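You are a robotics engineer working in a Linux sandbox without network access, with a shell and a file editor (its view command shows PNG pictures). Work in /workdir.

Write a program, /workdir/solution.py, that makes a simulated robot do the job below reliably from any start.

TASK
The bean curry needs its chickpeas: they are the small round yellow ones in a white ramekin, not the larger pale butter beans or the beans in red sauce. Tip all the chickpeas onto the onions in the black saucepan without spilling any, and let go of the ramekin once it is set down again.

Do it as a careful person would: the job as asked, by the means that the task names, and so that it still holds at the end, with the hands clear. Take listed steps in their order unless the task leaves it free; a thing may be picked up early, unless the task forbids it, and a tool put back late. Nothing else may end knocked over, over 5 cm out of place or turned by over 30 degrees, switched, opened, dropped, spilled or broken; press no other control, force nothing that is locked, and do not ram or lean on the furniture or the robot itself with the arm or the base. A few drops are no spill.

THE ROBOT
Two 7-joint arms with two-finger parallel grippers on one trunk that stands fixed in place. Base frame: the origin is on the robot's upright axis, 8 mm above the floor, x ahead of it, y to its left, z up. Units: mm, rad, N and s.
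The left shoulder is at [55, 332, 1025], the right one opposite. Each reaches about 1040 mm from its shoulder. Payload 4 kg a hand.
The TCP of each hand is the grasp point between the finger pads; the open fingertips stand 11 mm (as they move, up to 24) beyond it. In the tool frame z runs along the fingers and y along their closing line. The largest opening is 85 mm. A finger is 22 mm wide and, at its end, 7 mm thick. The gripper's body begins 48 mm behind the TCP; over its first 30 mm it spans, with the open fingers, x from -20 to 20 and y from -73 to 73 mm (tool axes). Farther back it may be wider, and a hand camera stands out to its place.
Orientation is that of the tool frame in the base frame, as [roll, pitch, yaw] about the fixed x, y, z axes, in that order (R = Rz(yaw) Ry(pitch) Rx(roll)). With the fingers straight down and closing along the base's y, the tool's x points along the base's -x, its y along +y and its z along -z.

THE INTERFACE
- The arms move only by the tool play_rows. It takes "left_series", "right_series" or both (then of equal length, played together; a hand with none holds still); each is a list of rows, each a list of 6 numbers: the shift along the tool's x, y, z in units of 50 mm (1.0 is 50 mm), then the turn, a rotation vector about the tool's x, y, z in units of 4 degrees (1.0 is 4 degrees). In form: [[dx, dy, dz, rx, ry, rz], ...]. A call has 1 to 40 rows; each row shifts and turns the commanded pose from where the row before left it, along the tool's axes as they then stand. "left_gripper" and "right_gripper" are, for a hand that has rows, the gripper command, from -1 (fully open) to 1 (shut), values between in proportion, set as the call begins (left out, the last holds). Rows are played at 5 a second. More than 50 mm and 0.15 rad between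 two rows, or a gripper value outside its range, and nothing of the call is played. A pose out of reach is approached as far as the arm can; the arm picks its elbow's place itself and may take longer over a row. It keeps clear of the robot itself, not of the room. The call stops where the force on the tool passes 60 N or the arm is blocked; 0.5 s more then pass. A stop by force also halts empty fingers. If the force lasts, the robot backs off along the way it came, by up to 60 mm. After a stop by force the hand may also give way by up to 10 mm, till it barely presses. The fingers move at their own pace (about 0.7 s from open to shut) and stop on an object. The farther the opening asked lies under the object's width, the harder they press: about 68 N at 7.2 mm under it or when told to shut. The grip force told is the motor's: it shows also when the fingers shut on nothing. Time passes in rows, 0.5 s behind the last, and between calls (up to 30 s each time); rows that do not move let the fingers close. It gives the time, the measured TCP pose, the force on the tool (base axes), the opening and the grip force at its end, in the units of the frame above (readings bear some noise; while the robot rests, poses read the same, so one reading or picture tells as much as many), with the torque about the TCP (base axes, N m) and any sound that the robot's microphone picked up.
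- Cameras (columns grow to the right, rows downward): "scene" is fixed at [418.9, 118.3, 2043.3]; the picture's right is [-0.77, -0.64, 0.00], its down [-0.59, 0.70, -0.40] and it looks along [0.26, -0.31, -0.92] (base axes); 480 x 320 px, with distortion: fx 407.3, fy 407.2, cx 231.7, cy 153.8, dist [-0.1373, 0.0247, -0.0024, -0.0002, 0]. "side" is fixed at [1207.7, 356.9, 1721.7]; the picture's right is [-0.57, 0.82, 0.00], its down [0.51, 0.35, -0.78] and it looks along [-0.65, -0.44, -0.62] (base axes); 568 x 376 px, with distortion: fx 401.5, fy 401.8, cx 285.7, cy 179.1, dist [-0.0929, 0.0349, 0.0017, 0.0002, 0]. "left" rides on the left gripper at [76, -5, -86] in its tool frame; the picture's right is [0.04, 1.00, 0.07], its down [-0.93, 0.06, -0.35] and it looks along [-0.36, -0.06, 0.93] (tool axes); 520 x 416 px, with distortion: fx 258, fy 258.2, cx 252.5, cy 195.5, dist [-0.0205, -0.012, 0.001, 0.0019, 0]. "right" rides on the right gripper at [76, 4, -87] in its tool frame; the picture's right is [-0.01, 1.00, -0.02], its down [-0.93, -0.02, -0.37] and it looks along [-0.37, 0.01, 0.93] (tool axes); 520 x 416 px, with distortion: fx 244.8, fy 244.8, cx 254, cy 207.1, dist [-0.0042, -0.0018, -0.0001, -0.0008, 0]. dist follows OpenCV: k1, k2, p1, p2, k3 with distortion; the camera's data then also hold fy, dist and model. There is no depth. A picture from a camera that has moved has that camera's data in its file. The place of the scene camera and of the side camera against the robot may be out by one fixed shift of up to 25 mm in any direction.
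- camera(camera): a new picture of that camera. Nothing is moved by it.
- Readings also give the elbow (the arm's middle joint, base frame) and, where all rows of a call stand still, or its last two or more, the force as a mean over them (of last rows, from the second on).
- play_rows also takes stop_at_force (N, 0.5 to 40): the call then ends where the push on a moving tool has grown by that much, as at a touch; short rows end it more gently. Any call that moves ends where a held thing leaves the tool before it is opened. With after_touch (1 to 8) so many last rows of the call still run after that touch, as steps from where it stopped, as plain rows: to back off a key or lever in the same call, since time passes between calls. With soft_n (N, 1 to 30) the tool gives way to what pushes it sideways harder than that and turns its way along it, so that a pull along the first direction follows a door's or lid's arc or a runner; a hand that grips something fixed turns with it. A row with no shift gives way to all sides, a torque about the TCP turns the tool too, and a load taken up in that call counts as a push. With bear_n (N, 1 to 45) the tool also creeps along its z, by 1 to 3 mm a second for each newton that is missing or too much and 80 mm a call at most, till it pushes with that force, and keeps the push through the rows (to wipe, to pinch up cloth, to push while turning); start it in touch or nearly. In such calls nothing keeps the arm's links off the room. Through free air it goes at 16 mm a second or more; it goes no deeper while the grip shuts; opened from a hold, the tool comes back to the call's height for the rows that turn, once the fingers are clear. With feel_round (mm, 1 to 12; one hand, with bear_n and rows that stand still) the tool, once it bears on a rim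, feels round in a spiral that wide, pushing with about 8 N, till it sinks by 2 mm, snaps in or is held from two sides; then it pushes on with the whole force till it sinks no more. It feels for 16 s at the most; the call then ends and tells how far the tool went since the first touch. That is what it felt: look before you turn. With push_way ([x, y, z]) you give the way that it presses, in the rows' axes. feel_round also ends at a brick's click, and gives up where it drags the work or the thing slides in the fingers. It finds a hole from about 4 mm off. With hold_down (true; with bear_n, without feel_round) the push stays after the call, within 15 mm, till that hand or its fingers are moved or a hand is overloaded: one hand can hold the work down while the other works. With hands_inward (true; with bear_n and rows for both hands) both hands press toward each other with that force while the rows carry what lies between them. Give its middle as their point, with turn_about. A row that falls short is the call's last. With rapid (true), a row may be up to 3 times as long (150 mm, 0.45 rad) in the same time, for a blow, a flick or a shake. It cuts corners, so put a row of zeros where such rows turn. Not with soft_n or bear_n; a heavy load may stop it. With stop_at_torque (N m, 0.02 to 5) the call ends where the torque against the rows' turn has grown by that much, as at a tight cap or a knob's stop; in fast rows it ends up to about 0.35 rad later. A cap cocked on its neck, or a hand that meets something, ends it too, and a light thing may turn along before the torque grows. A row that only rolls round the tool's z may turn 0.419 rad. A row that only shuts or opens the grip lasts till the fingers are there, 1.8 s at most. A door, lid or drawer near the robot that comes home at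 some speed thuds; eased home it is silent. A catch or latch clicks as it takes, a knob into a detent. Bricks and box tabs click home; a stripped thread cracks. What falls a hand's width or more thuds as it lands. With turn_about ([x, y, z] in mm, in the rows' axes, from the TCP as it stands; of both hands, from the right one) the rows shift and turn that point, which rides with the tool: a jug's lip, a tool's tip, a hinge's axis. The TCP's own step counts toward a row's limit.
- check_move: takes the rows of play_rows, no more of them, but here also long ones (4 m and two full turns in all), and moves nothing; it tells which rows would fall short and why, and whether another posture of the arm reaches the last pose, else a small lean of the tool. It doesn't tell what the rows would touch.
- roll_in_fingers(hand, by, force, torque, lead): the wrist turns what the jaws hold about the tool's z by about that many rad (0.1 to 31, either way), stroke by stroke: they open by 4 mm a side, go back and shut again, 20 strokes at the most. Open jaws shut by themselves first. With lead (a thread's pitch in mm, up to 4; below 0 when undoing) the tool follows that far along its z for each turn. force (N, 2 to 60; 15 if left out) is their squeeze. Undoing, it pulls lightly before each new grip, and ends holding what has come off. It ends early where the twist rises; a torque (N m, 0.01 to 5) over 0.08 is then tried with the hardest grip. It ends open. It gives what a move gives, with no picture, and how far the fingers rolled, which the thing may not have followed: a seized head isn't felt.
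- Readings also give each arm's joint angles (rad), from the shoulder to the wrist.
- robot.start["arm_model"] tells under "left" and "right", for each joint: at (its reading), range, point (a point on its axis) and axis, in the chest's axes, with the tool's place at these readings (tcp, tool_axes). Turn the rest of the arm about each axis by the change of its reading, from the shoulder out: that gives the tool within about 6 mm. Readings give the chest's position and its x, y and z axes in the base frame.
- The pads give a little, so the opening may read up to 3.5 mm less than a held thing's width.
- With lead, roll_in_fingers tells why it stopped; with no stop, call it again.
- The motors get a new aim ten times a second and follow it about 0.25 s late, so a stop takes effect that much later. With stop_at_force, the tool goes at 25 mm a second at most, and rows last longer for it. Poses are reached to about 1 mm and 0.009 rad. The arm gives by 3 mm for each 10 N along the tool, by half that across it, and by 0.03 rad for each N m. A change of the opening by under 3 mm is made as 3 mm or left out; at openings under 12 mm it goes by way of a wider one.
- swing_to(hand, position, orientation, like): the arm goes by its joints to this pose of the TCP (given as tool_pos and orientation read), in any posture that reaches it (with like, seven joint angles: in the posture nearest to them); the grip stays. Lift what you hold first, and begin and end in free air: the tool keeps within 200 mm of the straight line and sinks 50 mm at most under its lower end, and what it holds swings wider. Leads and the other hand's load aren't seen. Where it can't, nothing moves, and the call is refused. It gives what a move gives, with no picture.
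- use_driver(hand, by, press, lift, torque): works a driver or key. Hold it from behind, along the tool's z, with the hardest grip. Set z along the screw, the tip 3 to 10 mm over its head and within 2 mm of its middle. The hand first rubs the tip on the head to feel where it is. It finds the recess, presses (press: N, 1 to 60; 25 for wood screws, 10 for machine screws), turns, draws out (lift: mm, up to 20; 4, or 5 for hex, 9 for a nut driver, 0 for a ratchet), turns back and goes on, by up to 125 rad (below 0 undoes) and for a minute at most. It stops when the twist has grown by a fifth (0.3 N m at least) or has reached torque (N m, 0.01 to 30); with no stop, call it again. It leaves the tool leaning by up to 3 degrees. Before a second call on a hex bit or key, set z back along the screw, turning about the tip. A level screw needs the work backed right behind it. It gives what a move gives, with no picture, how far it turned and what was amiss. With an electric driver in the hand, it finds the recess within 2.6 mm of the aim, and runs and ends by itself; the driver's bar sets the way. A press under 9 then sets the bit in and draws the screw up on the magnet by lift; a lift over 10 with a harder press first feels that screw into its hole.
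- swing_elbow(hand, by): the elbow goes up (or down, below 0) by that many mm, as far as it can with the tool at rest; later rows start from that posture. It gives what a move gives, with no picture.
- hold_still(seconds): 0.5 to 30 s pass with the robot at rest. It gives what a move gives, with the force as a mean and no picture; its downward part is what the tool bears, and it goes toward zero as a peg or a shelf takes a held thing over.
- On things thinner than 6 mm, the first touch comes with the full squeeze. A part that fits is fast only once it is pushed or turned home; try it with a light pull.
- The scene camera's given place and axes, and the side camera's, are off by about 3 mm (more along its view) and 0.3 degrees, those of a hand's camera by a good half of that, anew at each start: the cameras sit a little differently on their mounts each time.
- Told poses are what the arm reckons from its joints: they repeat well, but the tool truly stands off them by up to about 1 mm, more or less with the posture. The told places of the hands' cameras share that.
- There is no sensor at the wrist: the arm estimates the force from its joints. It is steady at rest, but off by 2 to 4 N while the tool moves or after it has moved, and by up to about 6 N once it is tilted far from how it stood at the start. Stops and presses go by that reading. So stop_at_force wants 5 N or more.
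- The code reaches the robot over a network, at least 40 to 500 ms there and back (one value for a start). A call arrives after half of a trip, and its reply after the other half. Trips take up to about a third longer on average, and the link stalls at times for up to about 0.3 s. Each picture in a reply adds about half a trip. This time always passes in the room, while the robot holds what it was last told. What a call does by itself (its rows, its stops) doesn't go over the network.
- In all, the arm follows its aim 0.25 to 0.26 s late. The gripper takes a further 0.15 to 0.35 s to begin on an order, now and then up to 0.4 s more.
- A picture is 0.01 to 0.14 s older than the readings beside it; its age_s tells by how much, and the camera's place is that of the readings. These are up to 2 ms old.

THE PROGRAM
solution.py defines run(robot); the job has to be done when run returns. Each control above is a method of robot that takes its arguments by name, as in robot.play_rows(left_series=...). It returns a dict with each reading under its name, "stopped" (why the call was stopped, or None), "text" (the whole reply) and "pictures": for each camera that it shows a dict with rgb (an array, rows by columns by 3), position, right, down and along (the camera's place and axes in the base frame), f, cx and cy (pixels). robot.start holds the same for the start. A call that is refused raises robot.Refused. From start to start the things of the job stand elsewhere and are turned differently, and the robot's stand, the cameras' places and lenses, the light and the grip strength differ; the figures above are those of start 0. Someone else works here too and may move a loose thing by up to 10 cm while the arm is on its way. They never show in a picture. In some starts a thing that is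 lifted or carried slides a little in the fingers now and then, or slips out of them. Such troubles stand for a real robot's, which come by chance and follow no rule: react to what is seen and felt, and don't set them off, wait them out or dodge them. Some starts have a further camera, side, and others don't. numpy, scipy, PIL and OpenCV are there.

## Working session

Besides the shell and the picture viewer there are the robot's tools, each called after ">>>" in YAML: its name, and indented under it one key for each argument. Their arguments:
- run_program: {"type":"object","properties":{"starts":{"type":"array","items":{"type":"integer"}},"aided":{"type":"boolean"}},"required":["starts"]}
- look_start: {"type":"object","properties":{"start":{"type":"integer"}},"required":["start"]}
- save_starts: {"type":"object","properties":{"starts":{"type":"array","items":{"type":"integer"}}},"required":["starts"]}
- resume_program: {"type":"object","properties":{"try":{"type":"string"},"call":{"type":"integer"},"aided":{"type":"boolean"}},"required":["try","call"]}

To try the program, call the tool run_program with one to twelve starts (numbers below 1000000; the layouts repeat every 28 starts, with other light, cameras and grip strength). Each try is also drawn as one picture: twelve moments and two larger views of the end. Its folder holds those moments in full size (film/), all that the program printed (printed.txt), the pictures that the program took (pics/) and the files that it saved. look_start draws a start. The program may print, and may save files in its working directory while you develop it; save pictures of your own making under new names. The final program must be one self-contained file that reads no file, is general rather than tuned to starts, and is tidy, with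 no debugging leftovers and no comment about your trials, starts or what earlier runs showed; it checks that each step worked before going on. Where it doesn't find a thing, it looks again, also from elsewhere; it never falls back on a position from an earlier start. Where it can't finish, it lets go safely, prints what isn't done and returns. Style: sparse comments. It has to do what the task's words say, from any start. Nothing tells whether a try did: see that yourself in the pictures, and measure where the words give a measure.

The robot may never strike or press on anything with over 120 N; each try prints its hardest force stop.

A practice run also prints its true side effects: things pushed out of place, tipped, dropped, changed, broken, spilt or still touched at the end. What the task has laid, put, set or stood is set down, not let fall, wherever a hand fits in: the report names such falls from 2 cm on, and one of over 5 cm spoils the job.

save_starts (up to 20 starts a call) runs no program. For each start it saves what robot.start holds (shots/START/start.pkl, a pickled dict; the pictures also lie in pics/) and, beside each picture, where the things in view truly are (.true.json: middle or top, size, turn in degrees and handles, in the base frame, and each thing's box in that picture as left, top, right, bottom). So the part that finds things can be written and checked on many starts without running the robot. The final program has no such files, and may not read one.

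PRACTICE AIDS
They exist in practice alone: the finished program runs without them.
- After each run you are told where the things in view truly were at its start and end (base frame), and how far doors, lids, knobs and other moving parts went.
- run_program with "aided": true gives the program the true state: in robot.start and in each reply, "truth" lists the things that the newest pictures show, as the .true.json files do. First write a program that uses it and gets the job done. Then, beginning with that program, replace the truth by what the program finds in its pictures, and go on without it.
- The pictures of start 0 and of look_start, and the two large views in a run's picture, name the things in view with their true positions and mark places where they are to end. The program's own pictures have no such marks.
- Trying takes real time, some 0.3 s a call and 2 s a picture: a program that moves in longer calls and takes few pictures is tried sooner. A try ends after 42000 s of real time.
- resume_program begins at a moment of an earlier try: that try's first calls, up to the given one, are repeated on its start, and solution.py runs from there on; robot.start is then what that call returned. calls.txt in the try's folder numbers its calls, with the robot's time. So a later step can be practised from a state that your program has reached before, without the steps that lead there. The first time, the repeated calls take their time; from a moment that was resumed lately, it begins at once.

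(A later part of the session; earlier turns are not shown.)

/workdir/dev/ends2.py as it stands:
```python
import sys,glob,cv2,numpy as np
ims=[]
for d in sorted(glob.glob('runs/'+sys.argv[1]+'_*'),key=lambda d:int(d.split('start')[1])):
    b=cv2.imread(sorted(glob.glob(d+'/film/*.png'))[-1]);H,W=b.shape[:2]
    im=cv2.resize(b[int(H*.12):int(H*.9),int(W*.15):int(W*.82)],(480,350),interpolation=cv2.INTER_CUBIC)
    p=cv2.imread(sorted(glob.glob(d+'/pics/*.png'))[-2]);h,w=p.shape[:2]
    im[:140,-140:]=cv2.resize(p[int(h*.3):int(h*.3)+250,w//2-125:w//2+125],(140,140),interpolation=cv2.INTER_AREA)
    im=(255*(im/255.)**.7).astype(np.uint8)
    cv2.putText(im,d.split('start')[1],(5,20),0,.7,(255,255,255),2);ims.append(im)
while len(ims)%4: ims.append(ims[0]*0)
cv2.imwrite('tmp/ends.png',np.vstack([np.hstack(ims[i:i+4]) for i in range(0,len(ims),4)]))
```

View /workdir/tmp/ends.png

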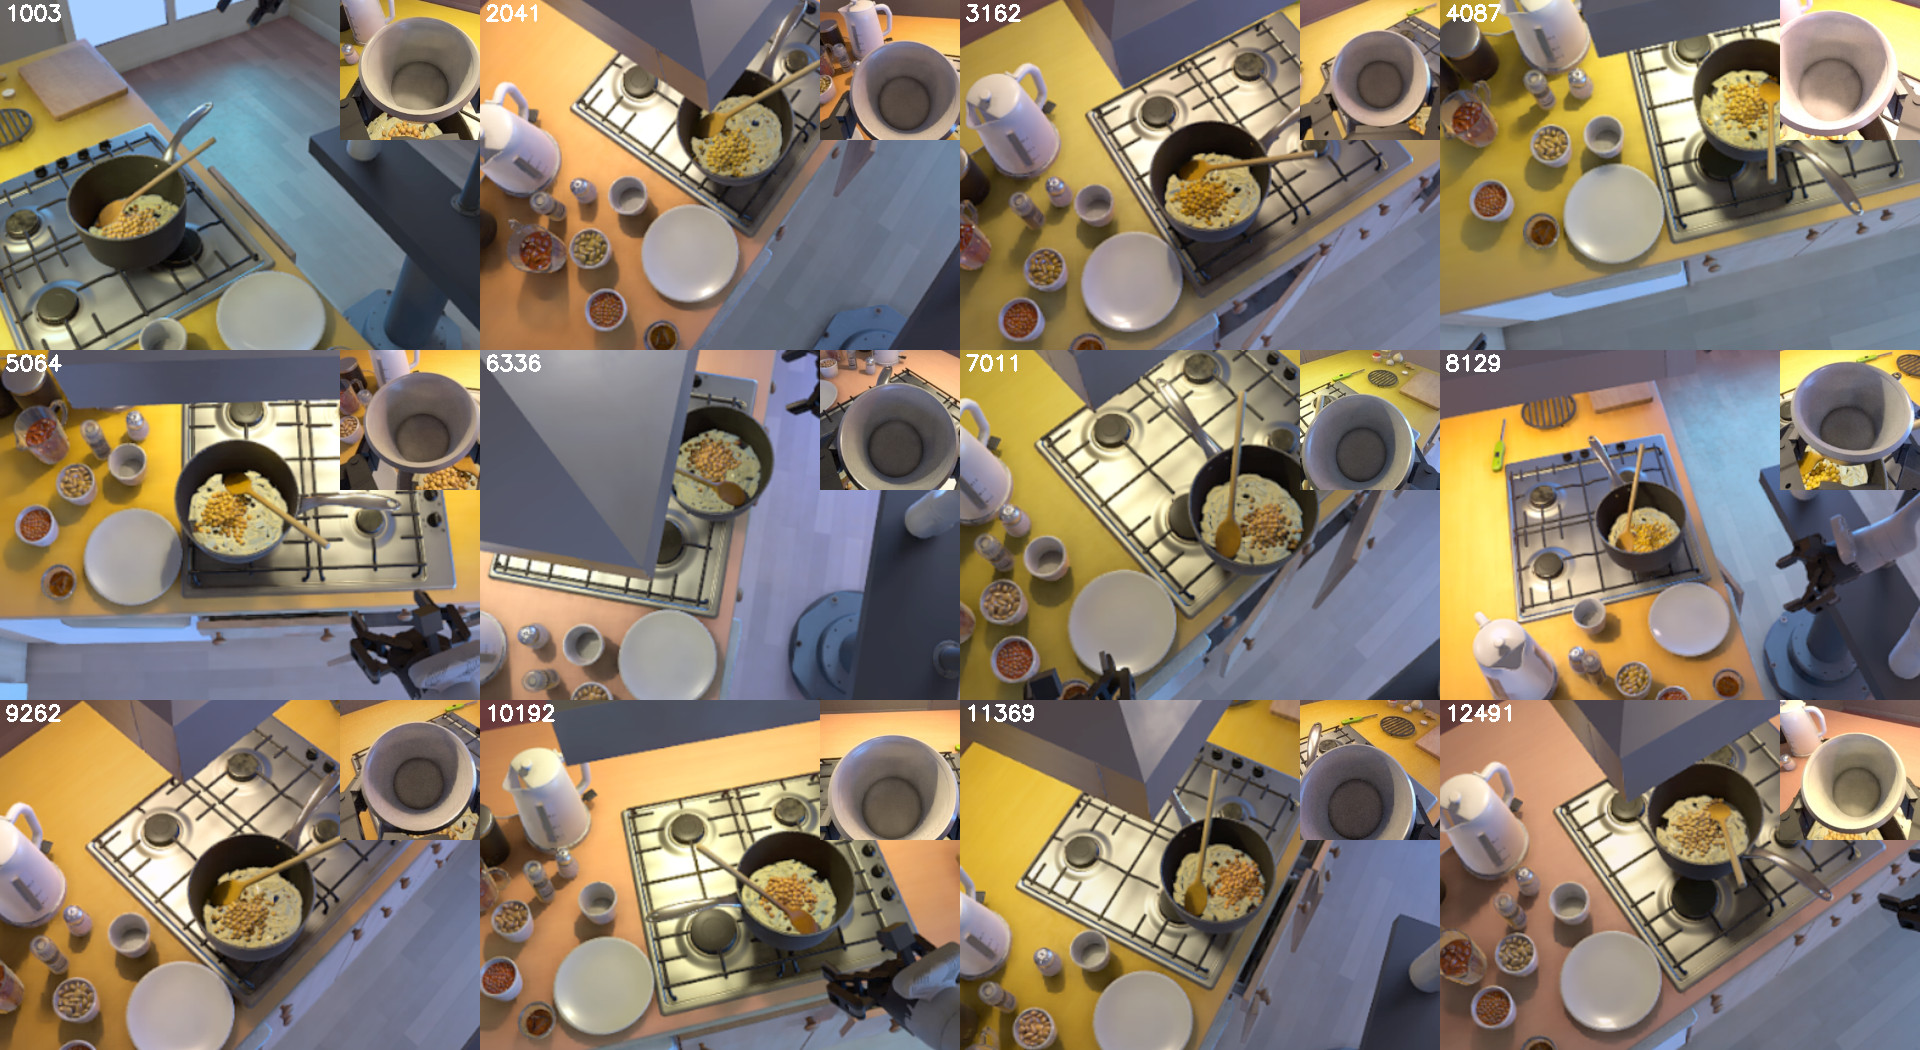

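>>> run_program:
  starts: [28002,56004,84005,112006,140007,168010,196012,224013]

```text
start 28002: the program ran to its end; ended at 137 s after 55 calls; force stops 0; side effects: none; picture: runs/014_start28002/film.png
truly, at the start (base frame, mm): chickpea ramekin middle [819.0, 18.0, 928.0], turned 155.0 degrees; black saucepan middle [674.0, -295.0, 1015.0], turned 147.0 degrees; wooden spoon middle [699.0, -299.0, 1032.0], turned -75.0 degrees; small glass bowl middle [621.0, 208.0, 918.0], turned -137.0 degrees; small burner cap middle [650.0, -468.0, 923.0], turned -96.0 degrees; small burner crown middle [650.0, -468.0, 915.0], turned -96.0 degrees; large burner cap middle [677.0, -214.0, 925.0], turned 35.0 degrees; large burner crown middle [677.0, -214.0, 915.0], turned -96.0 degrees; kitchen scale tare button middle [504.0, 668.0, 918.0], slid to -0.0 (shut 0.0, open 2.0); baked bean ramekin middle [734.0, 245.0, 928.0], turned -123.0 degrees; dishwasher start button middle [396.0, 571.0, 770.0], slid to -0.0 (shut 0.0, open 2.0); front right ring knob middle [632.0, -609.0, 917.0], turned to 0.0 degrees (shut 0.0, open 160.0); teaspoon middle [564.0, -344.0, 755.0], turned -6.0 degrees; teaspoon middle [560.0, -382.0, 755.0], turned -6.0 degrees; spoon middle [571.0, -270.0, 757.0], turned -6.0 degrees; cutlery drawer middle [619.0, -270.0, 764.0], slid to 76.0 (shut 0.0, open 380.0)
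truly, at the end (base frame, mm): chickpea ramekin middle [819.0, 18.0, 928.0], turned 156.0 degrees; black saucepan middle [674.0, -295.0, 1015.0], turned 147.0 degrees; wooden spoon middle [699.0, -299.0, 1031.0], turned -75.0 degrees; small burner cap middle [650.0, -468.0, 923.0], turned -96.0 degrees; large burner cap middle [677.0, -214.0, 925.0], turned 35.0 degrees; small burner crown middle [650.0, -468.0, 915.0], turned -96.0 degrees; large burner crown middle [677.0, -214.0, 915.0], turned -96.0 degrees
truly, parts that move: kitchen scale tare button slides from 0 (shut) to 2 (open) mm: -0 at the start, -0 to -0 on the way, -0 at the end; dishwasher start button slides from 0 (shut) to 2 (open) mm: -0 at the start, -0 to -0 on the way, -0 at the end; front right ring knob turns from 0 (shut) to 160 (open) degrees: 0 at the start, 0 to 0 on the way, 0 at the end; cutlery drawer slides from 0 (shut) to 380 (open) mm: 76 at the start, 76 to 76 on the way, 76 at the end; front left ring knob turns from 0 (shut) to 160 (open) degrees: 0 at the start, 0 to 0 on the way, 0 at the end; back left ring knob turns from 0 (shut) to 160 (open) degrees: 0 at the start, 0 to 0 on the way, 0 at the end; pepper mill head turns from 0 (shut) to 360 (open) degrees: -0 at the start, -0 to -0 on the way, -0 at the end; kettle lid turns from 0 (shut) to 82 (open) degrees: -0 at the start, -0 to -0 on the way, -0 at the end
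Done: the chickpeas are in the saucepan and the ramekin is back in its place.

start 56004: the program ran to its end; ended at 120 s after 55 calls; force stops 0; side effects: none; picture: runs/014_start56004/film.png
truly, at the start (base frame, mm): chickpea ramekin middle [784.0, -23.0, 923.0], turned 10.0 degrees; black saucepan middle [643.0, -315.0, 1010.0], turned 95.0 degrees; wooden spoon middle [655.0, -337.0, 1026.0], turned -127.0 degrees; small glass bowl middle [549.0, 215.0, 912.0], turned -52.0 degrees; large burner cap middle [641.0, -217.0, 919.0], turned 38.0 degrees; large burner crown middle [641.0, -217.0, 909.0], turned -93.0 degrees; baked bean ramekin middle [663.0, 222.0, 923.0], turned -102.0 degrees; kitchen scale tare button middle [423.0, 655.0, 913.0], slid to -0.0 (shut 0.0, open 2.0); dishwasher start button middle [321.0, 553.0, 765.0], slid to -0.0 (shut 0.0, open 2.0); front right ring knob middle [617.0, -614.0, 912.0], turned to 0.0 degrees (shut 0.0, open 160.0); narrow pan support middle [744.0, -467.0, 917.0], turned -93.0 degrees; white side plate middle [612.0, 32.0, 903.0], turned -97.0 degrees
truly, at the end (base frame, mm): chickpea ramekin middle [784.0, -22.0, 923.0], turned 10.0 degrees; black saucepan middle [643.0, -315.0, 1010.0], turned 95.0 degrees; wooden spoon middle [655.0, -337.0, 1026.0], turned -127.0 degrees; large burner cap middle [641.0, -217.0, 919.0], turned 38.0 degrees; large burner crown middle [641.0, -217.0, 909.0], turned -93.0 degrees; small glass bowl middle [549.0, 215.0, 912.0], turned -52.0 degrees
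truly, parts that move: kitchen scale tare button slides from 0 (shut) to 2 (open) mm: -0 at the start, -0 to -0 on the way, -0 at the end; dishwasher start button slides from 0 (shut) to 2 (open) mm: -0 at the start, -0 to -0 on the way, -0 at the end; front right ring knob turns from 0 (shut) to 160 (open) degrees: 0 at the start, 0 to 0 on the way, 0 at the end; back left ring knob turns from 0 (shut) to 160 (open) degrees: 0 at the start, 0 to 0 on the way, 0 at the end; front left ring knob turns from 0 (shut) to 160 (open) degrees: 0 at the start, 0 to 0 on the way, 0 at the end; pepper mill head turns from 0 (shut) to 360 (open) degrees: -0 at the start, -0 to -0 on the way, -0 at the end; kettle lid turns from 0 (shut) to 82 (open) degrees: -0 at the start, -0 to -0 on the way, -0 at the end; back right ring knob turns from 0 (shut) to 160 (open) degrees: 0 at the start, 0 to 0 on the way, 0 at the end
Done: the chickpeas are in the saucepan and the ramekin is back in its place.

start 84005: the program ran to its end; ended at 117 s after 55 calls; force stops 0; side effects: none; picture: runs/014_start84005/film.png
truly, at the start (base frame, mm): chickpea ramekin middle [852.0, 6.0, 927.0], turned 160.0 degrees; black saucepan middle [639.0, -294.0, 1014.0], turned -31.0 degrees; wooden spoon middle [615.0, -291.0, 1031.0], turned 107.0 degrees; small glass bowl middle [603.0, 263.0, 917.0], turned -136.0 degrees; small burner cap middle [631.0, -446.0, 922.0], turned -95.0 degrees; small burner crown middle [631.0, -446.0, 914.0], turned -95.0 degrees; large burner cap middle [654.0, -192.0, 924.0], turned 36.0 degrees; large burner crown middle [654.0, -192.0, 914.0], turned -95.0 degrees; baked bean ramekin middle [710.0, 274.0, 927.0], turned -88.0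 degrees; front right ring knob middle [615.0, -588.0, 916.0], turned to 0.0 degrees (shut 0.0, open 160.0); kitchen scale tare button middle [469.0, 688.0, 917.0], slid to -0.0 (shut 0.0, open 2.0); dishwasher start button middle [363.0, 589.0, 769.0], slid to -0.0 (shut 0.0, open 2.0); narrow pan support middle [747.0, -446.0, 922.0], turned -95.0 degrees; white side plate middle [636.0, 57.0, 908.0], turned -97.0 degrees; front left ring knob middle [674.0, -593.0, 916.0], turned to 0.0 degrees (shut 0.0, open 160.0)
truly, at the end (base frame, mm): chickpea ramekin middle [853.0, 3.0, 927.0], turned 159.0 degrees; black saucepan middle [639.0, -294.0, 1014.0], turned -31.0 degrees; hood light button middle [529.0, -506.0, 1638.0], slid to -0.0 (shut 0.0, open 2.0); hood fan button middle [524.0, -566.0, 1638.0], slid to -0.0 (shut 0.0, open 2.0); small glass bowl middle [603.0, 263.0, 917.0], turned -136.0 degrees; wooden spoon middle [615.0, -291.0, 1030.0], turned 107.0 degrees; baked bean ramekin middle [710.0, 274.0, 927.0], turned -88.0 degrees; small burner cap middle [631.0, -446.0, 922.0], turned -95.0 degrees; front right ring knob middle [615.0, -588.0, 916.0], turned to 0.0 degrees (shut 0.0, open 160.0); white side plate middle [636.0, 57.0, 908.0], turned -97.0 degrees; small burner crown middle [631.0, -446.0, 914.0], turned -95.0 degrees
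truly, parts that move: front right ring knob turns from 0 (shut) to 160 (open) degrees: 0 at the start, 0 to 0 on the way, 0 at the end; kitchen scale tare button slides from 0 (shut) to 2 (open) mm: -0 at the start, -0 to -0 on the way, -0 at the end; dishwasher start button slides from 0 (shut) to 2 (open) mm: -0 at the start, -0 to -0 on the way, -0 at the end; front left ring knob turns from 0 (shut) to 160 (open) degrees: 0 at the start, 0 to 0 on the way, 0 at the end; hood light button slides from 0 (shut) to 2 (open) mm: -0 at the start, -0 to -0 on the way, -0 at the end; hood fan button slides from 0 (shut) to 2 (open) mm: -0 at the start, -0 to -0 on the way, -0 at the end; back left ring knob turns from 0 (shut) to 160 (open) degrees: 0 at the start, 0 to 0 on the way, 0 at the end; back right ring knob turns from 0 (shut) to 160 (open) degrees: 0 at the start, 0 to 0 on the way, 0 at the end
Done: the chickpeas are in the saucepan and the ramekin is back in its place.

start 112006: the program ran to its end; ended at 143 s after 57 calls; force stops 0; side effects: none; picture: runs/014_start112006/film.png
truly, at the start (base frame, mm): chickpea ramekin middle [861.0, 203.0, 928.0], turned -35.0 degrees; black saucepan middle [765.0, -163.0, 1015.0], turned -61.0 degrees; small glass bowl middle [588.0, 325.0, 917.0], turned -69.0 degrees; baked bean ramekin middle [673.0, 388.0, 928.0], turned -110.0 degrees; white side plate middle [668.0, 170.0, 908.0], turned -83.0 degrees; wooden spoon middle [745.0, -147.0, 1031.0], turned 76.0 degrees
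truly, at the end (base frame, mm): chickpea ramekin middle [867.0, 206.0, 928.0], turned -29.0 degrees; black saucepan middle [765.0, -163.0, 1015.0], turned -61.0 degrees; small glass bowl middle [588.0, 325.0, 917.0], turned -69.0 degrees; wooden spoon middle [745.0, -147.0, 1031.0], turned 76.0 degrees; baked bean ramekin middle [673.0, 388.0, 928.0], turned -110.0 degrees
truly, parts that move: front right ring knob turns from 0 (shut) to 160 (open) degrees: 0 at the start, 0 to 0 on the way, 0 at the end; pepper mill head turns from 0 (shut) to 360 (open) degrees: -0 at the start, -0 to -0 on the way, -0 at the end; kettle lid turns from 0 (shut) to 82 (open) degrees: -0 at the start, -0 to -0 on the way, -0 at the end; kettle switch turns from 0 (shut) to 14 (open) degrees: 0 at the start, 0 to 0 on the way, 0 at the end; cutlery drawer slides from 0 (shut) to 380 (open) mm: 0 at the start, 0 to 0 on the way, 0 at the end
Done: the chickpeas are in the saucepan and the ramekin is back in its place.

start 140007: the program ran to its end; ended at 142 s after 55 calls; force stops 0; side effects: none; picture: runs/014_start140007/film.png
truly, at the start (base frame, mm): chickpea ramekin middle [817.0, 65.0, 926.0], turned -67.0 degrees; black saucepan middle [701.0, -248.0, 1013.0], turned -74.0 degrees; wooden spoon middle [685.0, -228.0, 1029.0], turned 63.0 degrees; small glass bowl middle [629.0, 229.0, 915.0], turned -89.0 degrees; baked bean ramekin middle [678.0, 312.0, 926.0], turned -52.0 degrees; small burner cap middle [722.0, -409.0, 921.0], turned -89.0 degrees; small burner crown middle [722.0, -409.0, 913.0], turned -89.0 degrees; kitchen scale tare button middle [439.0, 701.0, 916.0], slid to -0.0 (shut 0.0, open 2.0); white side plate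 middle [652.0, 90.0, 907.0], turned -89.0 degrees; dishwasher start button middle [345.0, 592.0, 768.0], slid to -0.0 (shut 0.0, open 2.0); large burner crown middle [718.0, -154.0, 913.0], turned -89.0 degrees; butter bean ramekin middle [758.0, 227.0, 926.0], turned -108.0 degrees
truly, at the end (base frame, mm): chickpea ramekin middle [818.0, 69.0, 926.0], turned -66.0 degrees; black saucepan middle [701.0, -248.0, 1013.0], turned -74.0 degrees; wooden spoon middle [685.0, -228.0, 1029.0], turned 63.0 degrees; small burner cap middle [722.0, -409.0, 921.0], turned -89.0 degrees
truly, parts that move: kitchen scale tare button slides from 0 (shut) to 2 (open) mm: -0 at the start, -0 to -0 on the way, -0 at the end; dishwasher start button slides from 0 (shut) to 2 (open) mm: -0 at the start, -0 to -0 on the way, -0 at the end; front right ring knob turns from 0 (shut) to 160 (open) degrees: 0 at the start, 0 to 0 on the way, 0 at the end; front left ring knob turns from 0 (shut) to 160 (open) degrees: 0 at the start, 0 to 0 on the way, 0 at the end; pepper mill head turns from 0 (shut) to 360 (open) degrees: -0 at the start, -0 to -0 on the way, -0 at the end; kettle lid turns from 0 (shut) to 82 (open) degrees: -0 at the start, -0 to -0 on the way, -0 at the end; cutlery drawer slides from 0 (shut) to 380 (open) mm: 0 at the start, 0 to 0 on the way, 0 at the end
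Done: the chickpeas are in the saucepan and the ramekin is back in its place.

start 168010: the program ran to its end; ended at 129 s after 56 calls; force stops 0; side effects: none; picture: runs/014_start168010/film.png
truly, at the start (base frame, mm): chickpea ramekin middle [810.0, -25.0, 922.0], turned -172.0 degrees; black saucepan middle [686.0, -313.0, 1009.0], turned -45.0 degrees; wooden spoon middle [663.0, -304.0, 1025.0], turned 93.0 degrees; small glass bowl middle [593.0, 200.0, 911.0], turned -110.0 degrees; large burner cap middle [677.0, -243.0, 918.0], turned 35.0 degrees; small burner cap middle [647.0, -496.0, 917.0], turned -97.0 degrees; small burner crown middle [647.0, -496.0, 908.0], turned -97.0 degrees; large burner crown middle [677.0, -243.0, 908.0], turned -97.0 degrees; kitchen scale tare button middle [515.0, 642.0, 912.0], slid to -0.0 (shut 0.0, open 2.0); baked bean ramekin middle [710.0, 227.0, 922.0], turned -104.0 degrees; dishwasher start button middle [406.0, 546.0, 764.0], slid to -0.0 (shut 0.0, open 2.0)
truly, at the end (base frame, mm): chickpea ramekin middle [811.0, -23.0, 922.0], turned -174.0 degrees; black saucepan middle [686.0, -313.0, 1009.0], turned -45.0 degrees; small glass bowl middle [593.0, 200.0, 911.0], turned -110.0 degrees; baked bean ramekin middle [710.0, 227.0, 922.0], turned -104.0 degrees; wooden spoon middle [663.0, -304.0, 1025.0], turned 93.0 degrees; small burner cap middle [647.0, -496.0, 917.0], turned -97.0 degrees
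truly, parts that move: kitchen scale tare button slides from 0 (shut) to 2 (open) mm: -0 at the start, -0 to -0 on the way, -0 at the end; dishwasher start button slides from 0 (shut) to 2 (open) mm: -0 at the start, -0 to -0 on the way, -0 at the end; front right ring knob turns from 0 (shut) to 160 (open) degrees: 0 at the start, 0 to 0 on the way, 0 at the end; front left ring knob turns from 0 (shut) to 160 (open) degrees: 0 at the start, 0 to 0 on the way, 0 at the end; back left ring knob turns from 0 (shut) to 160 (open) degrees: 0 at the start, 0 to 0 on the way, 0 at the end; pepper mill head turns from 0 (shut) to 360 (open) degrees: -0 at the start, -0 to -0 on the way, -0 at the end; kettle lid turns from 0 (shut) to 82 (open) degrees: -0 at the start, -0 to -0 on the way, -0 at the end; cutlery drawer slides from 0 (shut) to 380 (open) mm: 0 at the start, 0 to 0 on the way, 0 at the end
Done: the chickpeas are in the saucepan and the ramekin is back in its place.

start 196012: the program ran to its end; ended at 124 s after 56 calls; force stops 0; side effects: none; picture: runs/014_start196012/film.png
truly, at the start (base frame, mm): chickpea ramekin middle [813.0, 38.0, 934.0], turned -94.0 degrees; black saucepan middle [663.0, -242.0, 1021.0], turned -63.0 degrees; small glass bowl middle [527.0, 222.0, 923.0], turned -63.0 degrees; wooden spoon middle [644.0, -226.0, 1037.0], turned 75.0 degrees; baked bean ramekin middle [622.0, 302.0, 934.0], turned -69.0 degrees; small burner cap middle [654.0, -425.0, 929.0], turned -89.0 degrees; small burner crown middle [654.0, -425.0, 921.0], turned -89.0 degrees; white side plate middle [586.0, 74.0, 915.0], turned -89.0 degrees; kitchen scale tare button middle [376.0, 686.0, 924.0], slid to -0.0 (shut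 0.0, open 2.0); front right ring knob middle [653.0, -567.0, 923.0], turned to 0.0 degrees (shut 0.0, open 160.0); dishwasher start button middle [281.0, 578.0, 776.0], slid to -0.0 (shut 0.0, open 2.0)
truly, at the end (base frame, mm): chickpea ramekin middle [818.0, 37.0, 934.0], turned -97.0 degrees; black saucepan middle [663.0, -242.0, 1021.0], turned -63.0 degrees; small glass bowl middle [527.0, 222.0, 923.0], turned -63.0 degrees; baked bean ramekin middle [622.0, 302.0, 934.0], turned -69.0 degrees; white side plate middle [586.0, 74.0, 915.0], turned -89.0 degrees; small burner cap middle [654.0, -425.0, 929.0], turned -89.0 degrees; butter bean ramekin middle [754.0, 176.0, 934.0], turned -87.0 degrees
truly, parts that move: kitchen scale tare button slides from 0 (shut) to 2 (open) mm: -0 at the start, -0 to -0 on the way, -0 at the end; front right ring knob turns from 0 (shut) to 160 (open) degrees: 0 at the start, 0 to 0 on the way, 0 at the end; dishwasher start button slides from 0 (shut) to 2 (open) mm: -0 at the start, -0 to -0 on the way, -0 at the end; front left ring knob turns from 0 (shut) to 160 (open) degrees: 0 at the start, 0 to 0 on the way, 0 at the end; back left ring knob turns from 0 (shut) to 160 (open) degrees: 0 at the start, 0 to 0 on the way, 0 at the end; pepper mill head turns from 0 (shut) to 360 (open) degrees: -0 at the start, -0 to -0 on the way, -0 at the end; kettle lid turns from 0 (shut) to 82 (open) degrees: -0 at the start, -0 to -0 on the way, -0 at the end; kettle switch turns from 0 (shut) to 14 (open) degrees: 0 at the start, 0 to 0 on the way, 0 at the end
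Done: the chickpeas are in the saucepan and the ramekin is back in its place.

start 224013: the program ran to its end; ended at 123 s after 56 calls; force stops 0; side effects: none; picture: runs/014_start224013/film.png
truly, at the start (base frame, mm): chickpea ramekin middle [863.0, 48.0, 929.0], turned -104.0 degrees; black saucepan middle [682.0, -253.0, 1016.0], turned -164.0 degrees; small glass bowl middle [638.0, 243.0, 918.0], turned -123.0 degrees; wooden spoon middle [701.0, -237.0, 1032.0], turned -27.0 degrees; small burner cap middle [678.0, -420.0, 924.0], turned -95.0 degrees; small burner crown middle [678.0, -420.0, 916.0], turned -95.0 degrees; large burner cap middle [703.0, -166.0, 925.0], turned 36.0 degrees; front right ring knob middle [662.0, -562.0, 918.0], turned to 0.0 degrees (shut 0.0, open 160.0); large burner crown middle [703.0, -166.0, 916.0], turned -95.0 degrees; white side plate middle [663.0, 83.0, 910.0], turned -95.0 degrees
truly, at the end (base frame, mm): chickpea ramekin middle [866.0, 48.0, 929.0], turned -109.0 degrees; black saucepan middle [682.0, -253.0, 1016.0], turned -164.0 degrees; wooden spoon middle [701.0, -237.0, 1032.0], turned -27.0 degrees; small burner cap middle [678.0, -420.0, 924.0], turned -95.0 degrees; small burner crown middle [678.0, -420.0, 916.0], turned -95.0 degrees
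truly, parts that move: front right ring knob turns from 0 (shut) to 160 (open) degrees: 0 at the start, 0 to 0 on the way, 0 at the end; front left ring knob turns from 0 (shut) to 160 (open) degrees: 0 at the start, 0 to 0 on the way, 0 at the end; back left ring knob turns from 0 (shut) to 160 (open) degrees: 0 at the start, 0 to 0 on the way, 0 at the end; pepper mill head turns from 0 (shut) to 360 (open) degrees: -0 at the start, -0 to -0 on the way, -0 at the end; kettle lid turns from 0 (shut) to 82 (open) degrees: -0 at the start, -0 to -0 on the way, -0 at the end; cutlery drawer slides from 0 (shut) to 380 (open) mm: 0 at the start, 0 to 0 on the way, 0 at the end; back right ring knob turns from 0 (shut) to 160 (open) degrees: 0 at the start, 0 to 0 on the way, 0 at the end
Done: the chickpeas are in the saucepan and the ramekin is back in its place.
```

>>> run_program:
  starts: [252014,280015,308016,336017,364018,392019,420020,448021]

```text
start 252014: the program ran to its end; ended at 127 s after 56 calls; force stops 0; side effects: none; picture: runs/015_start252014/film.png
truly, at the start (base frame, mm): chickpea ramekin middle [840.0, -1.0, 933.0], turned 126.0 degrees; black saucepan middle [692.0, -276.0, 1020.0], turned -54.0 degrees; wooden spoon middle [671.0, -264.0, 1036.0], turned 84.0 degrees; small glass bowl middle [595.0, 179.0, 922.0], turned -64.0 degrees; small burner cap middle [668.0, -457.0, 928.0], turned -96.0 degrees; small burner crown middle [668.0, -457.0, 919.0], turned -96.0 degrees; baked bean ramekin middle [701.0, 229.0, 933.0], turned -149.0 degrees; large burner cap middle [698.0, -204.0, 929.0], turned 35.0 degrees; large burner crown middle [698.0, -204.0, 919.0], turned -96.0 degrees; kitchen scale tare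 button middle [534.0, 680.0, 923.0], slid to -0.0 (shut 0.0, open 2.0); front right ring knob middle [649.0, -599.0, 922.0], turned to 0.0 degrees (shut 0.0, open 160.0); dishwasher start button middle [426.0, 584.0, 775.0], slid to -0.0 (shut 0.0, open 2.0)
truly, at the end (base frame, mm): chickpea ramekin middle [842.0, -2.0, 933.0], turned 126.0 degrees; black saucepan middle [692.0, -276.0, 1020.0], turned -54.0 degrees; small glass bowl middle [595.0, 179.0, 922.0], turned -64.0 degrees; baked bean ramekin middle [701.0, 229.0, 933.0], turned -149.0 degrees; wooden spoon middle [671.0, -263.0, 1036.0], turned 84.0 degrees
truly, parts that move: kitchen scale tare button slides from 0 (shut) to 2 (open) mm: -0 at the start, -0 to -0 on the way, -0 at the end; front right ring knob turns from 0 (shut) to 160 (open) degrees: 0 at the start, 0 to 0 on the way, 0 at the end; dishwasher start button slides from 0 (shut) to 2 (open) mm: -0 at the start, -0 to -0 on the way, -0 at the end; front left ring knob turns from 0 (shut) to 160 (open) degrees: 0 at the start, 0 to 0 on the way, 0 at the end; back left ring knob turns from 0 (shut) to 160 (open) degrees: 0 at the start, 0 to 0 on the way, 0 at the end; pepper mill head turns from 0 (shut) to 360 (open) degrees: -0 at the start, -0 to -0 on the way, -0 at the end; kettle lid turns from 0 (shut) to 82 (open) degrees: -0 at the start, -0 to -0 on the way, -0 at the end; cutlery drawer slides from 0 (shut) to 380 (open) mm: 38.6 at the start, 38.6 to 38.6 on the way, 38.6 at the end
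Done: the chickpeas are in the saucepan and the ramekin is back in its place.

start 280015: the program ran to its end; ended at 122 s after 57 calls; force stops 0; side effects: none; picture: runs/015_start280015/film.png
truly, at the start (base frame, mm): chickpea ramekin middle [827.0, 88.0, 921.0], turned 33.0 degrees; black saucepan middle [664.0, -230.0, 1008.0], turned 46.0 degrees; wooden spoon middle [656.0, -253.0, 1024.0], turned -176.0 degrees; small glass bowl middle [587.0, 280.0, 910.0], turned -69.0 degrees; front right ring knob middle [676.0, -537.0, 910.0], turned to 0.0 degrees (shut 0.0, open 160.0); white side plate middle [650.0, 107.0, 902.0], turned -93.0 degrees; baked bean ramekin middle [743.0, 311.0, 921.0], turned -103.0 degrees; large burner cap middle [699.0, -140.0, 917.0], turned 38.0 degrees; large burner crown middle [699.0, -140.0, 908.0], turned -93.0 degrees
truly, at the end (base frame, mm): chickpea ramekin middle [832.0, 91.0, 921.0], turned 31.0 degrees; black saucepan middle [664.0, -230.0, 1008.0], turned 46.0 degrees; small glass bowl middle [587.0, 280.0, 910.0], turned -69.0 degrees; white side plate middle [650.0, 107.0, 902.0], turned -93.0 degrees; wooden spoon middle [656.0, -253.0, 1024.0], turned -176.0 degrees; baked bean ramekin middle [743.0, 311.0, 921.0], turned -103.0 degrees
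truly, parts that move: front right ring knob turns from 0 (shut) to 160 (open) degrees: 0 at the start, 0 to 0 on the way, 0 at the end; front left ring knob turns from 0 (shut) to 160 (open) degrees: 0 at the start, 0 to 0 on the way, 0 at the end; back left ring knob turns from 0 (shut) to 160 (open) degrees: 0 at the start, 0 to 0 on the way, 0 at the end; pepper mill head turns from 0 (shut) to 360 (open) degrees: -0 at the start, -0 to -0 on the way, -0 at the end; kettle lid turns from 0 (shut) to 82 (open) degrees: -0 at the start, -0 to -0 on the way, -0 at the end; back right ring knob turns from 0 (shut) to 160 (open) degrees: 0 at the start, 0 to 0 on the way, 0 at the end; cutlery drawer slides from 0 (shut) to 380 (open) mm: 0 at the start, 0 to 0 on the way, 0 at the end
Done: the chickpeas are in the saucepan and the ramekin is back in its place.

start 308016: the program ran to its end; ended at 125 s after 55 calls; force stops 0; side effects: none; picture: runs/015_start308016/film.png
truly, at the start (base frame, mm): chickpea ramekin middle [826.0, 187.0, 924.0], turned 97.0 degrees; black saucepan middle [682.0, -129.0, 1011.0], turned 49.0 degrees; small glass bowl middle [489.0, 357.0, 913.0], turned -105.0 degrees; white side plate middle [560.0, 202.0, 904.0], turned -89.0 degrees; baked bean ramekin middle [632.0, 389.0, 924.0], turned -82.0 degrees; wooden spoon middle [675.0, -153.0, 1027.0], turned -173.0 degrees; small burner cap middle [696.0, -292.0, 919.0], turned -84.0 degrees; small burner crown middle [696.0, -292.0, 910.0], turned -84.0 degrees; butter bean ramekin middle [722.0, 330.0, 924.0], turned -80.0 degrees; front right ring knob middle [709.0, -434.0, 912.0], turned to 0.0 degrees (shut 0.0, open 160.0)
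truly, at the end (base frame, mm): chickpea ramekin middle [827.0, 188.0, 924.0], turned 97.0 degrees; black saucepan middle [682.0, -129.0, 1011.0], turned 49.0 degrees; small glass bowl middle [489.0, 357.0, 913.0], turned -105.0 degrees; white side plate middle [560.0, 202.0, 904.0], turned -89.0 degrees; baked bean ramekin middle [632.0, 389.0, 924.0], turned -82.0 degrees; butter bean ramekin middle [722.0, 330.0, 924.0], turned -80.0 degrees
truly, parts that move: front right ring knob turns from 0 (shut) to 160 (open) degrees: 0 at the start, 0 to 0 on the way, 0 at the end; front left ring knob turns from 0 (shut) to 160 (open) degrees: 0 at the start, 0 to 0 on the way, 0 at the end; pepper mill head turns from 0 (shut) to 360 (open) degrees: -0 at the start, -0 to -0 on the way, -0 at the end; kettle lid turns from 0 (shut) to 82 (open) degrees: -0 at the start, -0 to -0 on the way, -0 at the end; kettle switch turns from 0 (shut) to 14 (open) degrees: 0 at the start, 0 to 0 on the way, 0 at the end; back left ring knob turns from 0 (shut) to 160 (open) degrees: 0 at the start, 0 to 0 on the way, 0 at the end; back right ring knob turns from 0 (shut) to 160 (open) degrees: 0 at the start, 0 to 0 on the way, 0 at the end; cutlery drawer slides from 0 (shut) to 380 (open) mm: 0 at the start, 0 to 0 on the way, 0 at the end
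Done: the chickpeas are in the saucepan and the ramekin is back in its place.

start 336017: the program ran to its end; ended at 124 s after 55 calls; force stops 0; side effects: none; picture: runs/015_start336017/film.png
truly, at the start (base frame, mm): chickpea ramekin middle [814.0, 137.0, 932.0], turned -23.0 degrees; black saucepan middle [705.0, -179.0, 1019.0], turned -18.0 degrees; wooden spoon middle [680.0, -181.0, 1036.0], turned 119.0 degrees; small burner cap middle [704.0, -359.0, 927.0], turned -89.0 degrees; small burner crown middle [704.0, -359.0, 919.0], turned -89.0 degrees; small glass bowl middle [611.0, 335.0, 922.0], turned -84.0 degrees; front right ring knob middle [703.0, -502.0, 921.0], turned to 0.0 degrees (shut 0.0, open 160.0); large burner cap middle [702.0, -104.0, 929.0], turned 42.0 degrees; white side plate middle [607.0, 150.0, 913.0], turned -96.0 degrees; large burner crown middle [702.0, -104.0, 919.0], turned -89.0 degrees; front left ring knob middle [762.0, -501.0, 921.0], turned to 0.0 degrees (shut 0.0, open 160.0); narrow pan support middle [820.0, -347.0, 927.0], turned -89.0 degrees; baked bean ramekin middle [700.0, 311.0, 932.0], turned -89.0 degrees; back left ring knob middle [819.0, -500.0, 921.0], turned to 0.0 degrees (shut 0.0, open 160.0); wide pan support middle [817.0, -102.0, 927.0], turned -89.0 degrees; utensil drawer middle [682.0, -518.0, 769.0], slid to 49.1 (shut 0.0, open 380.0)
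truly, at the end (base frame, mm): chickpea ramekin middle [814.0, 140.0, 932.0], turned -22.0 degrees; black saucepan middle [705.0, -179.0, 1019.0], turned -18.0 degrees; small glass bowl middle [611.0, 335.0, 922.0], turned -84.0 degrees; white side plate middle [607.0, 150.0, 913.0], turned -96.0 degrees; baked bean ramekin middle [700.0, 311.0, 932.0], turned -89.0 degrees
truly, parts that move: front right ring knob turns from 0 (shut) to 160 (open) degrees: 0 at the start, 0 to 0 on the way, 0 at the end; front left ring knob turns from 0 (shut) to 160 (open) degrees: 0 at the start, 0 to 0 on the way, 0 at the end; back left ring knob turns from 0 (shut) to 160 (open) degrees: 0 at the start, 0 to 0 on the way, 0 at the end; utensil drawer slides from 0 (shut) to 380 (open) mm: 49.1 at the start, 49.1 to 49.1 on the way, 49.1 at the end; pepper mill head turns from 0 (shut) to 360 (open) degrees: -0 at the start, -0 to -0 on the way, -0 at the end; kettle lid turns from 0 (shut) to 82 (open) degrees: -0 at the start, -0 to -0 on the way, -0 at the end; cutlery drawer slides from 0 (shut) to 380 (open) mm: 0 at the start, 0 to 0 on the way, 0 at the end
Done: the chickpeas are in the saucepan and the ramekin is back in its place.

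start 364018: the program ran to its end; ended at 124 s after 57 calls; force stops 0; side effects: none; picture: runs/015_start364018/film.png
truly, at the start (base frame, mm): chickpea ramekin middle [844.0, 42.0, 935.0], turned 153.0 degrees; black saucepan middle [667.0, -246.0, 1022.0], turned 155.0 degrees; small glass bowl middle [557.0, 250.0, 924.0], turned -114.0 degrees; wooden spoon middle [692.0, -247.0, 1038.0], turned -68.0 degrees; small burner cap middle [649.0, -427.0, 930.0], turned -93.0 degrees; small burner crown middle [649.0, -427.0, 922.0], turned -93.0 degrees; baked bean ramekin middle [671.0, 300.0, 935.0], turned -91.0 degrees; large burner cap middle [665.0, -172.0, 931.0], turned 38.0 degrees; large burner crown middle [665.0, -172.0, 922.0], turned -93.0 degrees; front right ring knob middle [637.0, -569.0, 924.0], turned to 0.0 degrees (shut 0.0, open 160.0); white side plate middle [618.0, 75.0, 916.0], turned -93.0 degrees; kitchen scale tare button middle [456.0, 702.0, 925.0], slid to -0.0 (shut 0.0, open 2.0); dishwasher start button middle [352.0, 601.0, 777.0], slid to -0.0 (shut 0.0, open 2.0); narrow pan support middle [765.0, -423.0, 929.0], turned -93.0 degrees; front left ring knob middle [696.0, -572.0, 924.0], turned to 0.0 degrees (shut 0.0, open 160.0)
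truly, at the end (base frame, mm): chickpea ramekin middle [845.0, 43.0, 935.0], turned 146.0 degrees; black saucepan middle [667.0, -246.0, 1022.0], turned 155.0 degrees; wooden spoon middle [694.0, -247.0, 1038.0], turned -69.0 degrees; small burner cap middle [649.0, -427.0, 930.0], turned -93.0 degrees; small glass bowl middle [557.0, 250.0, 924.0], turned -114.0 degrees; small burner crown middle [649.0, -427.0, 922.0], turned -93.0 degrees; large burner cap middle [665.0, -172.0, 931.0], turned 38.0 degrees; large burner crown middle [665.0, -172.0, 922.0], turned -93.0 degrees; baked bean ramekin middle [671.0, 300.0, 935.0], turned -91.0 degrees
truly, parts that move: front right ring knob turns from 0 (shut) to 160 (open) degrees: 0 at the start, 0 to 0 on the way, 0 at the end; kitchen scale tare button slides from 0 (shut) to 2 (open) mm: -0 at the start, -0 to -0 on the way, -0 at the end; dishwasher start button slides from 0 (shut) to 2 (open) mm: -0 at the start, -0 to -0 on the way, -0 at the end; front left ring knob turns from 0 (shut) to 160 (open) degrees: 0 at the start, 0 to 0 on the way, 0 at the end; back left ring knob turns from 0 (shut) to 160 (open) degrees: 0 at the start, 0 to 0 on the way, 0 at the end; back right ring knob turns from 0 (shut) to 160 (open) degrees: 0 at the start, 0 to 0 on the way, 0 at the end; pepper mill head turns from 0 (shut) to 360 (open) degrees: -0 at the start, -0 to -0 on the way, -0 at the end; kettle lid turns from 0 (shut) to 82 (open) degrees: -0 at the start, -0 to -0 on the way, -0 at the end
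Done: the chickpeas are in the saucepan and the ramekin is back in its place.

start 392019: the program ran to its end; ended at 132 s after 55 calls; force stops 0; side effects: none; picture: runs/015_start392019/film.png
truly, at the start (base frame, mm): chickpea ramekin middle [818.0, 77.0, 929.0], turned -5.0 degrees; black saucepan middle [736.0, -212.0, 1016.0], turned 8.0 degrees; small glass bowl middle [556.0, 271.0, 918.0], turned -51.0 degrees; baked bean ramekin middle [668.0, 319.0, 929.0], turned -74.0 degrees; wooden spoon middle [715.0, -225.0, 1032.0], turned 145.0 degrees; white side plate middle [648.0, 122.0, 909.0], turned -86.0 degrees; small burner cap middle [746.0, -372.0, 924.0], turned -86.0 degrees; small burner crown middle [746.0, -372.0, 915.0], turned -86.0 degrees; kitchen scale tare button middle [401.0, 720.0, 919.0], slid to -0.0 (shut 0.0, open 2.0)
truly, at the end (base frame, mm): chickpea ramekin middle [819.0, 77.0, 929.0], turned -5.0 degrees; black saucepan middle [736.0, -212.0, 1016.0], turned 8.0 degrees; wooden spoon middle [714.0, -225.0, 1032.0], turned 145.0 degrees; small glass bowl middle [556.0, 271.0, 918.0], turned -51.0 degrees; baked bean ramekin middle [668.0, 319.0, 929.0], turned -74.0 degrees
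truly, parts that move: kitchen scale tare button slides from 0 (shut) to 2 (open) mm: -0 at the start, -0 to -0 on the way, -0 at the end; front right ring knob turns from 0 (shut) to 160 (open) degrees: 0 at the start, 0 to 0 on the way, 0 at the end; pepper mill head turns from 0 (shut) to 360 (open) degrees: -0 at the start, -0 to -0 on the way, -0 at the end; kettle lid turns from 0 (shut) to 82 (open) degrees: -0 at the start, -0 to -0 on the way, -0 at the end; cutlery drawer slides from 0 (shut) to 380 (open) mm: 0 at the start, 0 to 0 on the way, 0 at the end; front left ring knob turns from 0 (shut) to 160 (open) degrees: 0 at the start, 0 to 0 on the way, 0 at the end; back left ring knob turns from 0 (shut) to 160 (open) degrees: 0 at the start, 0 to 0 on the way, 0 at the end; back right ring knob turns from 0 (shut) to 160 (open) degrees: 0 at the start, 0 to 0 on the way, 0 at the end
Done: the chickpeas are in the saucepan and the ramekin is back in its place.

start 420020: the program ran to its end; ended at 122 s after 56 calls; force stops 0; side effects: none; picture: runs/015_start420020/film.png
truly, at the start (base frame, mm): chickpea ramekin middle [767.0, 69.0, 935.0], turned -82.0 degrees; black saucepan middle [649.0, -222.0, 1022.0], turned 22.0 degrees; wooden spoon middle [631.0, -240.0, 1039.0], turned 159.0 degrees; small burner cap middle [685.0, -382.0, 930.0], turned -87.0 degrees; small burner crown middle [685.0, -382.0, 922.0], turned -87.0 degrees; small glass bowl middle [561.0, 274.0, 925.0], turned -117.0 degrees; large burner cap middle [673.0, -127.0, 932.0], turned 44.0 degrees; front right ring knob middle [689.0, -524.0, 924.0], turned to 0.0 degrees (shut 0.0, open 160.0); large burner crown middle [673.0, -127.0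, 922.0], turned -87.0 degrees; baked bean ramekin middle [666.0, 312.0, 935.0], turned -73.0 degrees; narrow pan support middle [800.0, -365.0, 930.0], turned -87.0 degrees; front left ring knob middle [748.0, -521.0, 924.0], turned to 0.0 degrees (shut 0.0, open 160.0); white side plate middle [599.0, 114.0, 916.0], turned -87.0 degrees; back left ring knob middle [805.0, -518.0, 924.0], turned to 0.0 degrees (shut 0.0, open 160.0); wide pan support middle [788.0, -121.0, 930.0], turned -87.0 degrees; butter bean ramekin middle [746.0, 231.0, 935.0], turned -101.0 degrees
truly, at the end (base frame, mm): chickpea ramekin middle [769.0, 68.0, 935.0], turned -89.0 degrees; black saucepan middle [649.0, -222.0, 1022.0], turned 22.0 degrees; small glass bowl middle [561.0, 274.0, 925.0], turned -117.0 degrees; baked bean ramekin middle [666.0, 312.0, 935.0], turned -73.0 degrees; white side plate middle [599.0, 114.0, 916.0], turned -87.0 degrees; wooden spoon middle [631.0, -240.0, 1038.0], turned 159.0 degrees; butter bean ramekin middle [746.0, 231.0, 935.0], turned -101.0 degrees; pepper mill head middle [833.0, 214.0, 1012.0], turned to -0.0 degrees (shut 0.0, open 360.0)
truly, parts that move: front right ring knob turns from 0 (shut) to 160 (open) degrees: 0 at the start, 0 to 0 on the way, 0 at the end; front left ring knob turns from 0 (shut) to 160 (open) degrees: 0 at the start, 0 to 0 on the way, 0 at the end; back left ring knob turns from 0 (shut) to 160 (open) degrees: 0 at the start, 0 to 0 on the way, 0 at the end; kitchen scale tare button slides from 0 (shut) to 2 (open) mm: -0 at the start, -0 to -0 on the way, -0 at the end; pepper mill head turns from 0 (shut) to 360 (open) degrees: -0 at the start, -0 to -0 on the way, -0 at the end; kettle lid turns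 from 0 (shut) to 82 (open) degrees: -0 at the start, -0 to -0 on the way, -0 at the end; back right ring knob turns from 0 (shut) to 160 (open) degrees: 0 at the start, 0 to 0 on the way, 0 at the end; cutlery drawer slides from 0 (shut) to 380 (open) mm: 0 at the start, 0 to 0 on the way, 0 at the end
Done: the chickpeas are in the saucepan and the ramekin is back in its place.

start 448021: the program ran to its end; ended at 127 s after 56 calls; force stops 0; side effects: none; picture: runs/015_start448021/film.png
truly, at the start (base frame, mm): chickpea ramekin middle [790.0, 11.0, 939.0], turned -109.0 degrees; black saucepan middle [645.0, -301.0, 1026.0], turned 47.0 degrees; wooden spoon middle [636.0, -325.0, 1042.0], turned -176.0 degrees; small glass bowl middle [588.0, 165.0, 928.0], turned -65.0 degrees; small burner cap middle [637.0, -484.0, 934.0], turned -95.0 degrees; large burner cap middle [660.0, -230.0, 935.0], turned 36.0 degrees; small burner crown middle [637.0, -484.0, 926.0], turned -95.0 degrees; large burner crown middle [660.0, -230.0, 926.0], turned -95.0 degrees; kitchen scale tare button middle [473.0, 649.0, 929.0], slid to -0.0 (shut 0.0, open 2.0); baked bean ramekin middle [687.0, 205.0, 939.0], turned -102.0 degrees; dishwasher start button middle [367.0, 551.0, 781.0], slid to -0.0 (shut 0.0, open 2.0); teaspoon middle [554.0, -361.0, 766.0], turned -5.0 degrees; teaspoon middle [550.0, -400.0, 766.0], turned -5.0 degrees; spoon middle [560.0, -287.0, 768.0], turned -5.0 degrees; cutlery drawer middle [608.0, -287.0, 775.0], slid to 71.7 (shut 0.0, open 380.0); front right ring knob middle [622.0, -626.0, 928.0], turned to 0.0 degrees (shut 0.0, open 160.0)
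truly, at the end (base frame, mm): chickpea ramekin middle [790.0, 12.0, 939.0], turned -109.0 degrees; black saucepan middle [645.0, -301.0, 1026.0], turned 47.0 degrees; small glass bowl middle [588.0, 165.0, 928.0], turned -65.0 degrees; wooden spoon middle [636.0, -325.0, 1042.0], turned -176.0 degrees; baked bean ramekin middle [687.0, 205.0, 939.0], turned -102.0 degrees; small burner cap middle [637.0, -484.0, 934.0], turned -95.0 degrees; small burner crown middle [637.0, -484.0, 926.0], turned -95.0 degrees; front right ring knob middle [622.0, -626.0, 928.0], turned to 0.0 degrees (shut 0.0, open 160.0); white side plate middle [620.0, 19.0, 920.0], turned -95.0 degrees
truly, parts that move: kitchen scale tare button slides from 0 (shut) to 2 (open) mm: -0 at the start, -0 to -0 on the way, -0 at the end; dishwasher start button slides from 0 (shut) to 2 (open) mm: -0 at the start, -0 to -0 on the way, -0 at the end; cutlery drawer slides from 0 (shut) to 380 (open) mm: 71.7 at the start, 71.7 to 71.7 on the way, 71.7 at the end; front right ring knob turns from 0 (shut) to 160 (open) degrees: 0 at the start, 0 to 0 on the way, 0 at the end; front left ring knob turns from 0 (shut) to 160 (open) degrees: 0 at the start, 0 to 0 on the way, 0 at the end; back left ring knob turns from 0 (shut) to 160 (open) degrees: 0 at the start, 0 to 0 on the way, 0 at the end; pepper mill head turns from 0 (shut) to 360 (open) degrees: -0 at the start, -0 to -0 on the way, -0 at the end; kettle lid turns from 0 (shut) to 82 (open) degrees: -0 at the start, -0 to -0 on the way, -0 at the end
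Done: the chickpeas are in the saucepan and the ramekin is back in its place.
```

```bash
cd /workdir; python dev/ends2.py '01[45]'; cmp solution.py runs/015_start448021/solution.py && cmp solution.py runs/013_start1003/solution.py && echo same; grep -n "#" solution.py | grep -v -- "-----"
```

```text
same
15:# Nominal sizes (mm); places and heights come from the cameras.
26:ELBOW_UP = [0.4, 0, 1.4, 0, 0.5, 0]  # joints 2 to 7
28:# Where the hands look from: x, y, z, azimuth and pitch in degrees. Each waits at its last one.
115:# The hand's surface in its tool frame.
598:        cost += 15 * abs(aside) + 25 * max(0, side * aside)  # a wrist bent this way has less roll left
807:        # In steps, so that a ramekin that has slid askew settles gently.
```

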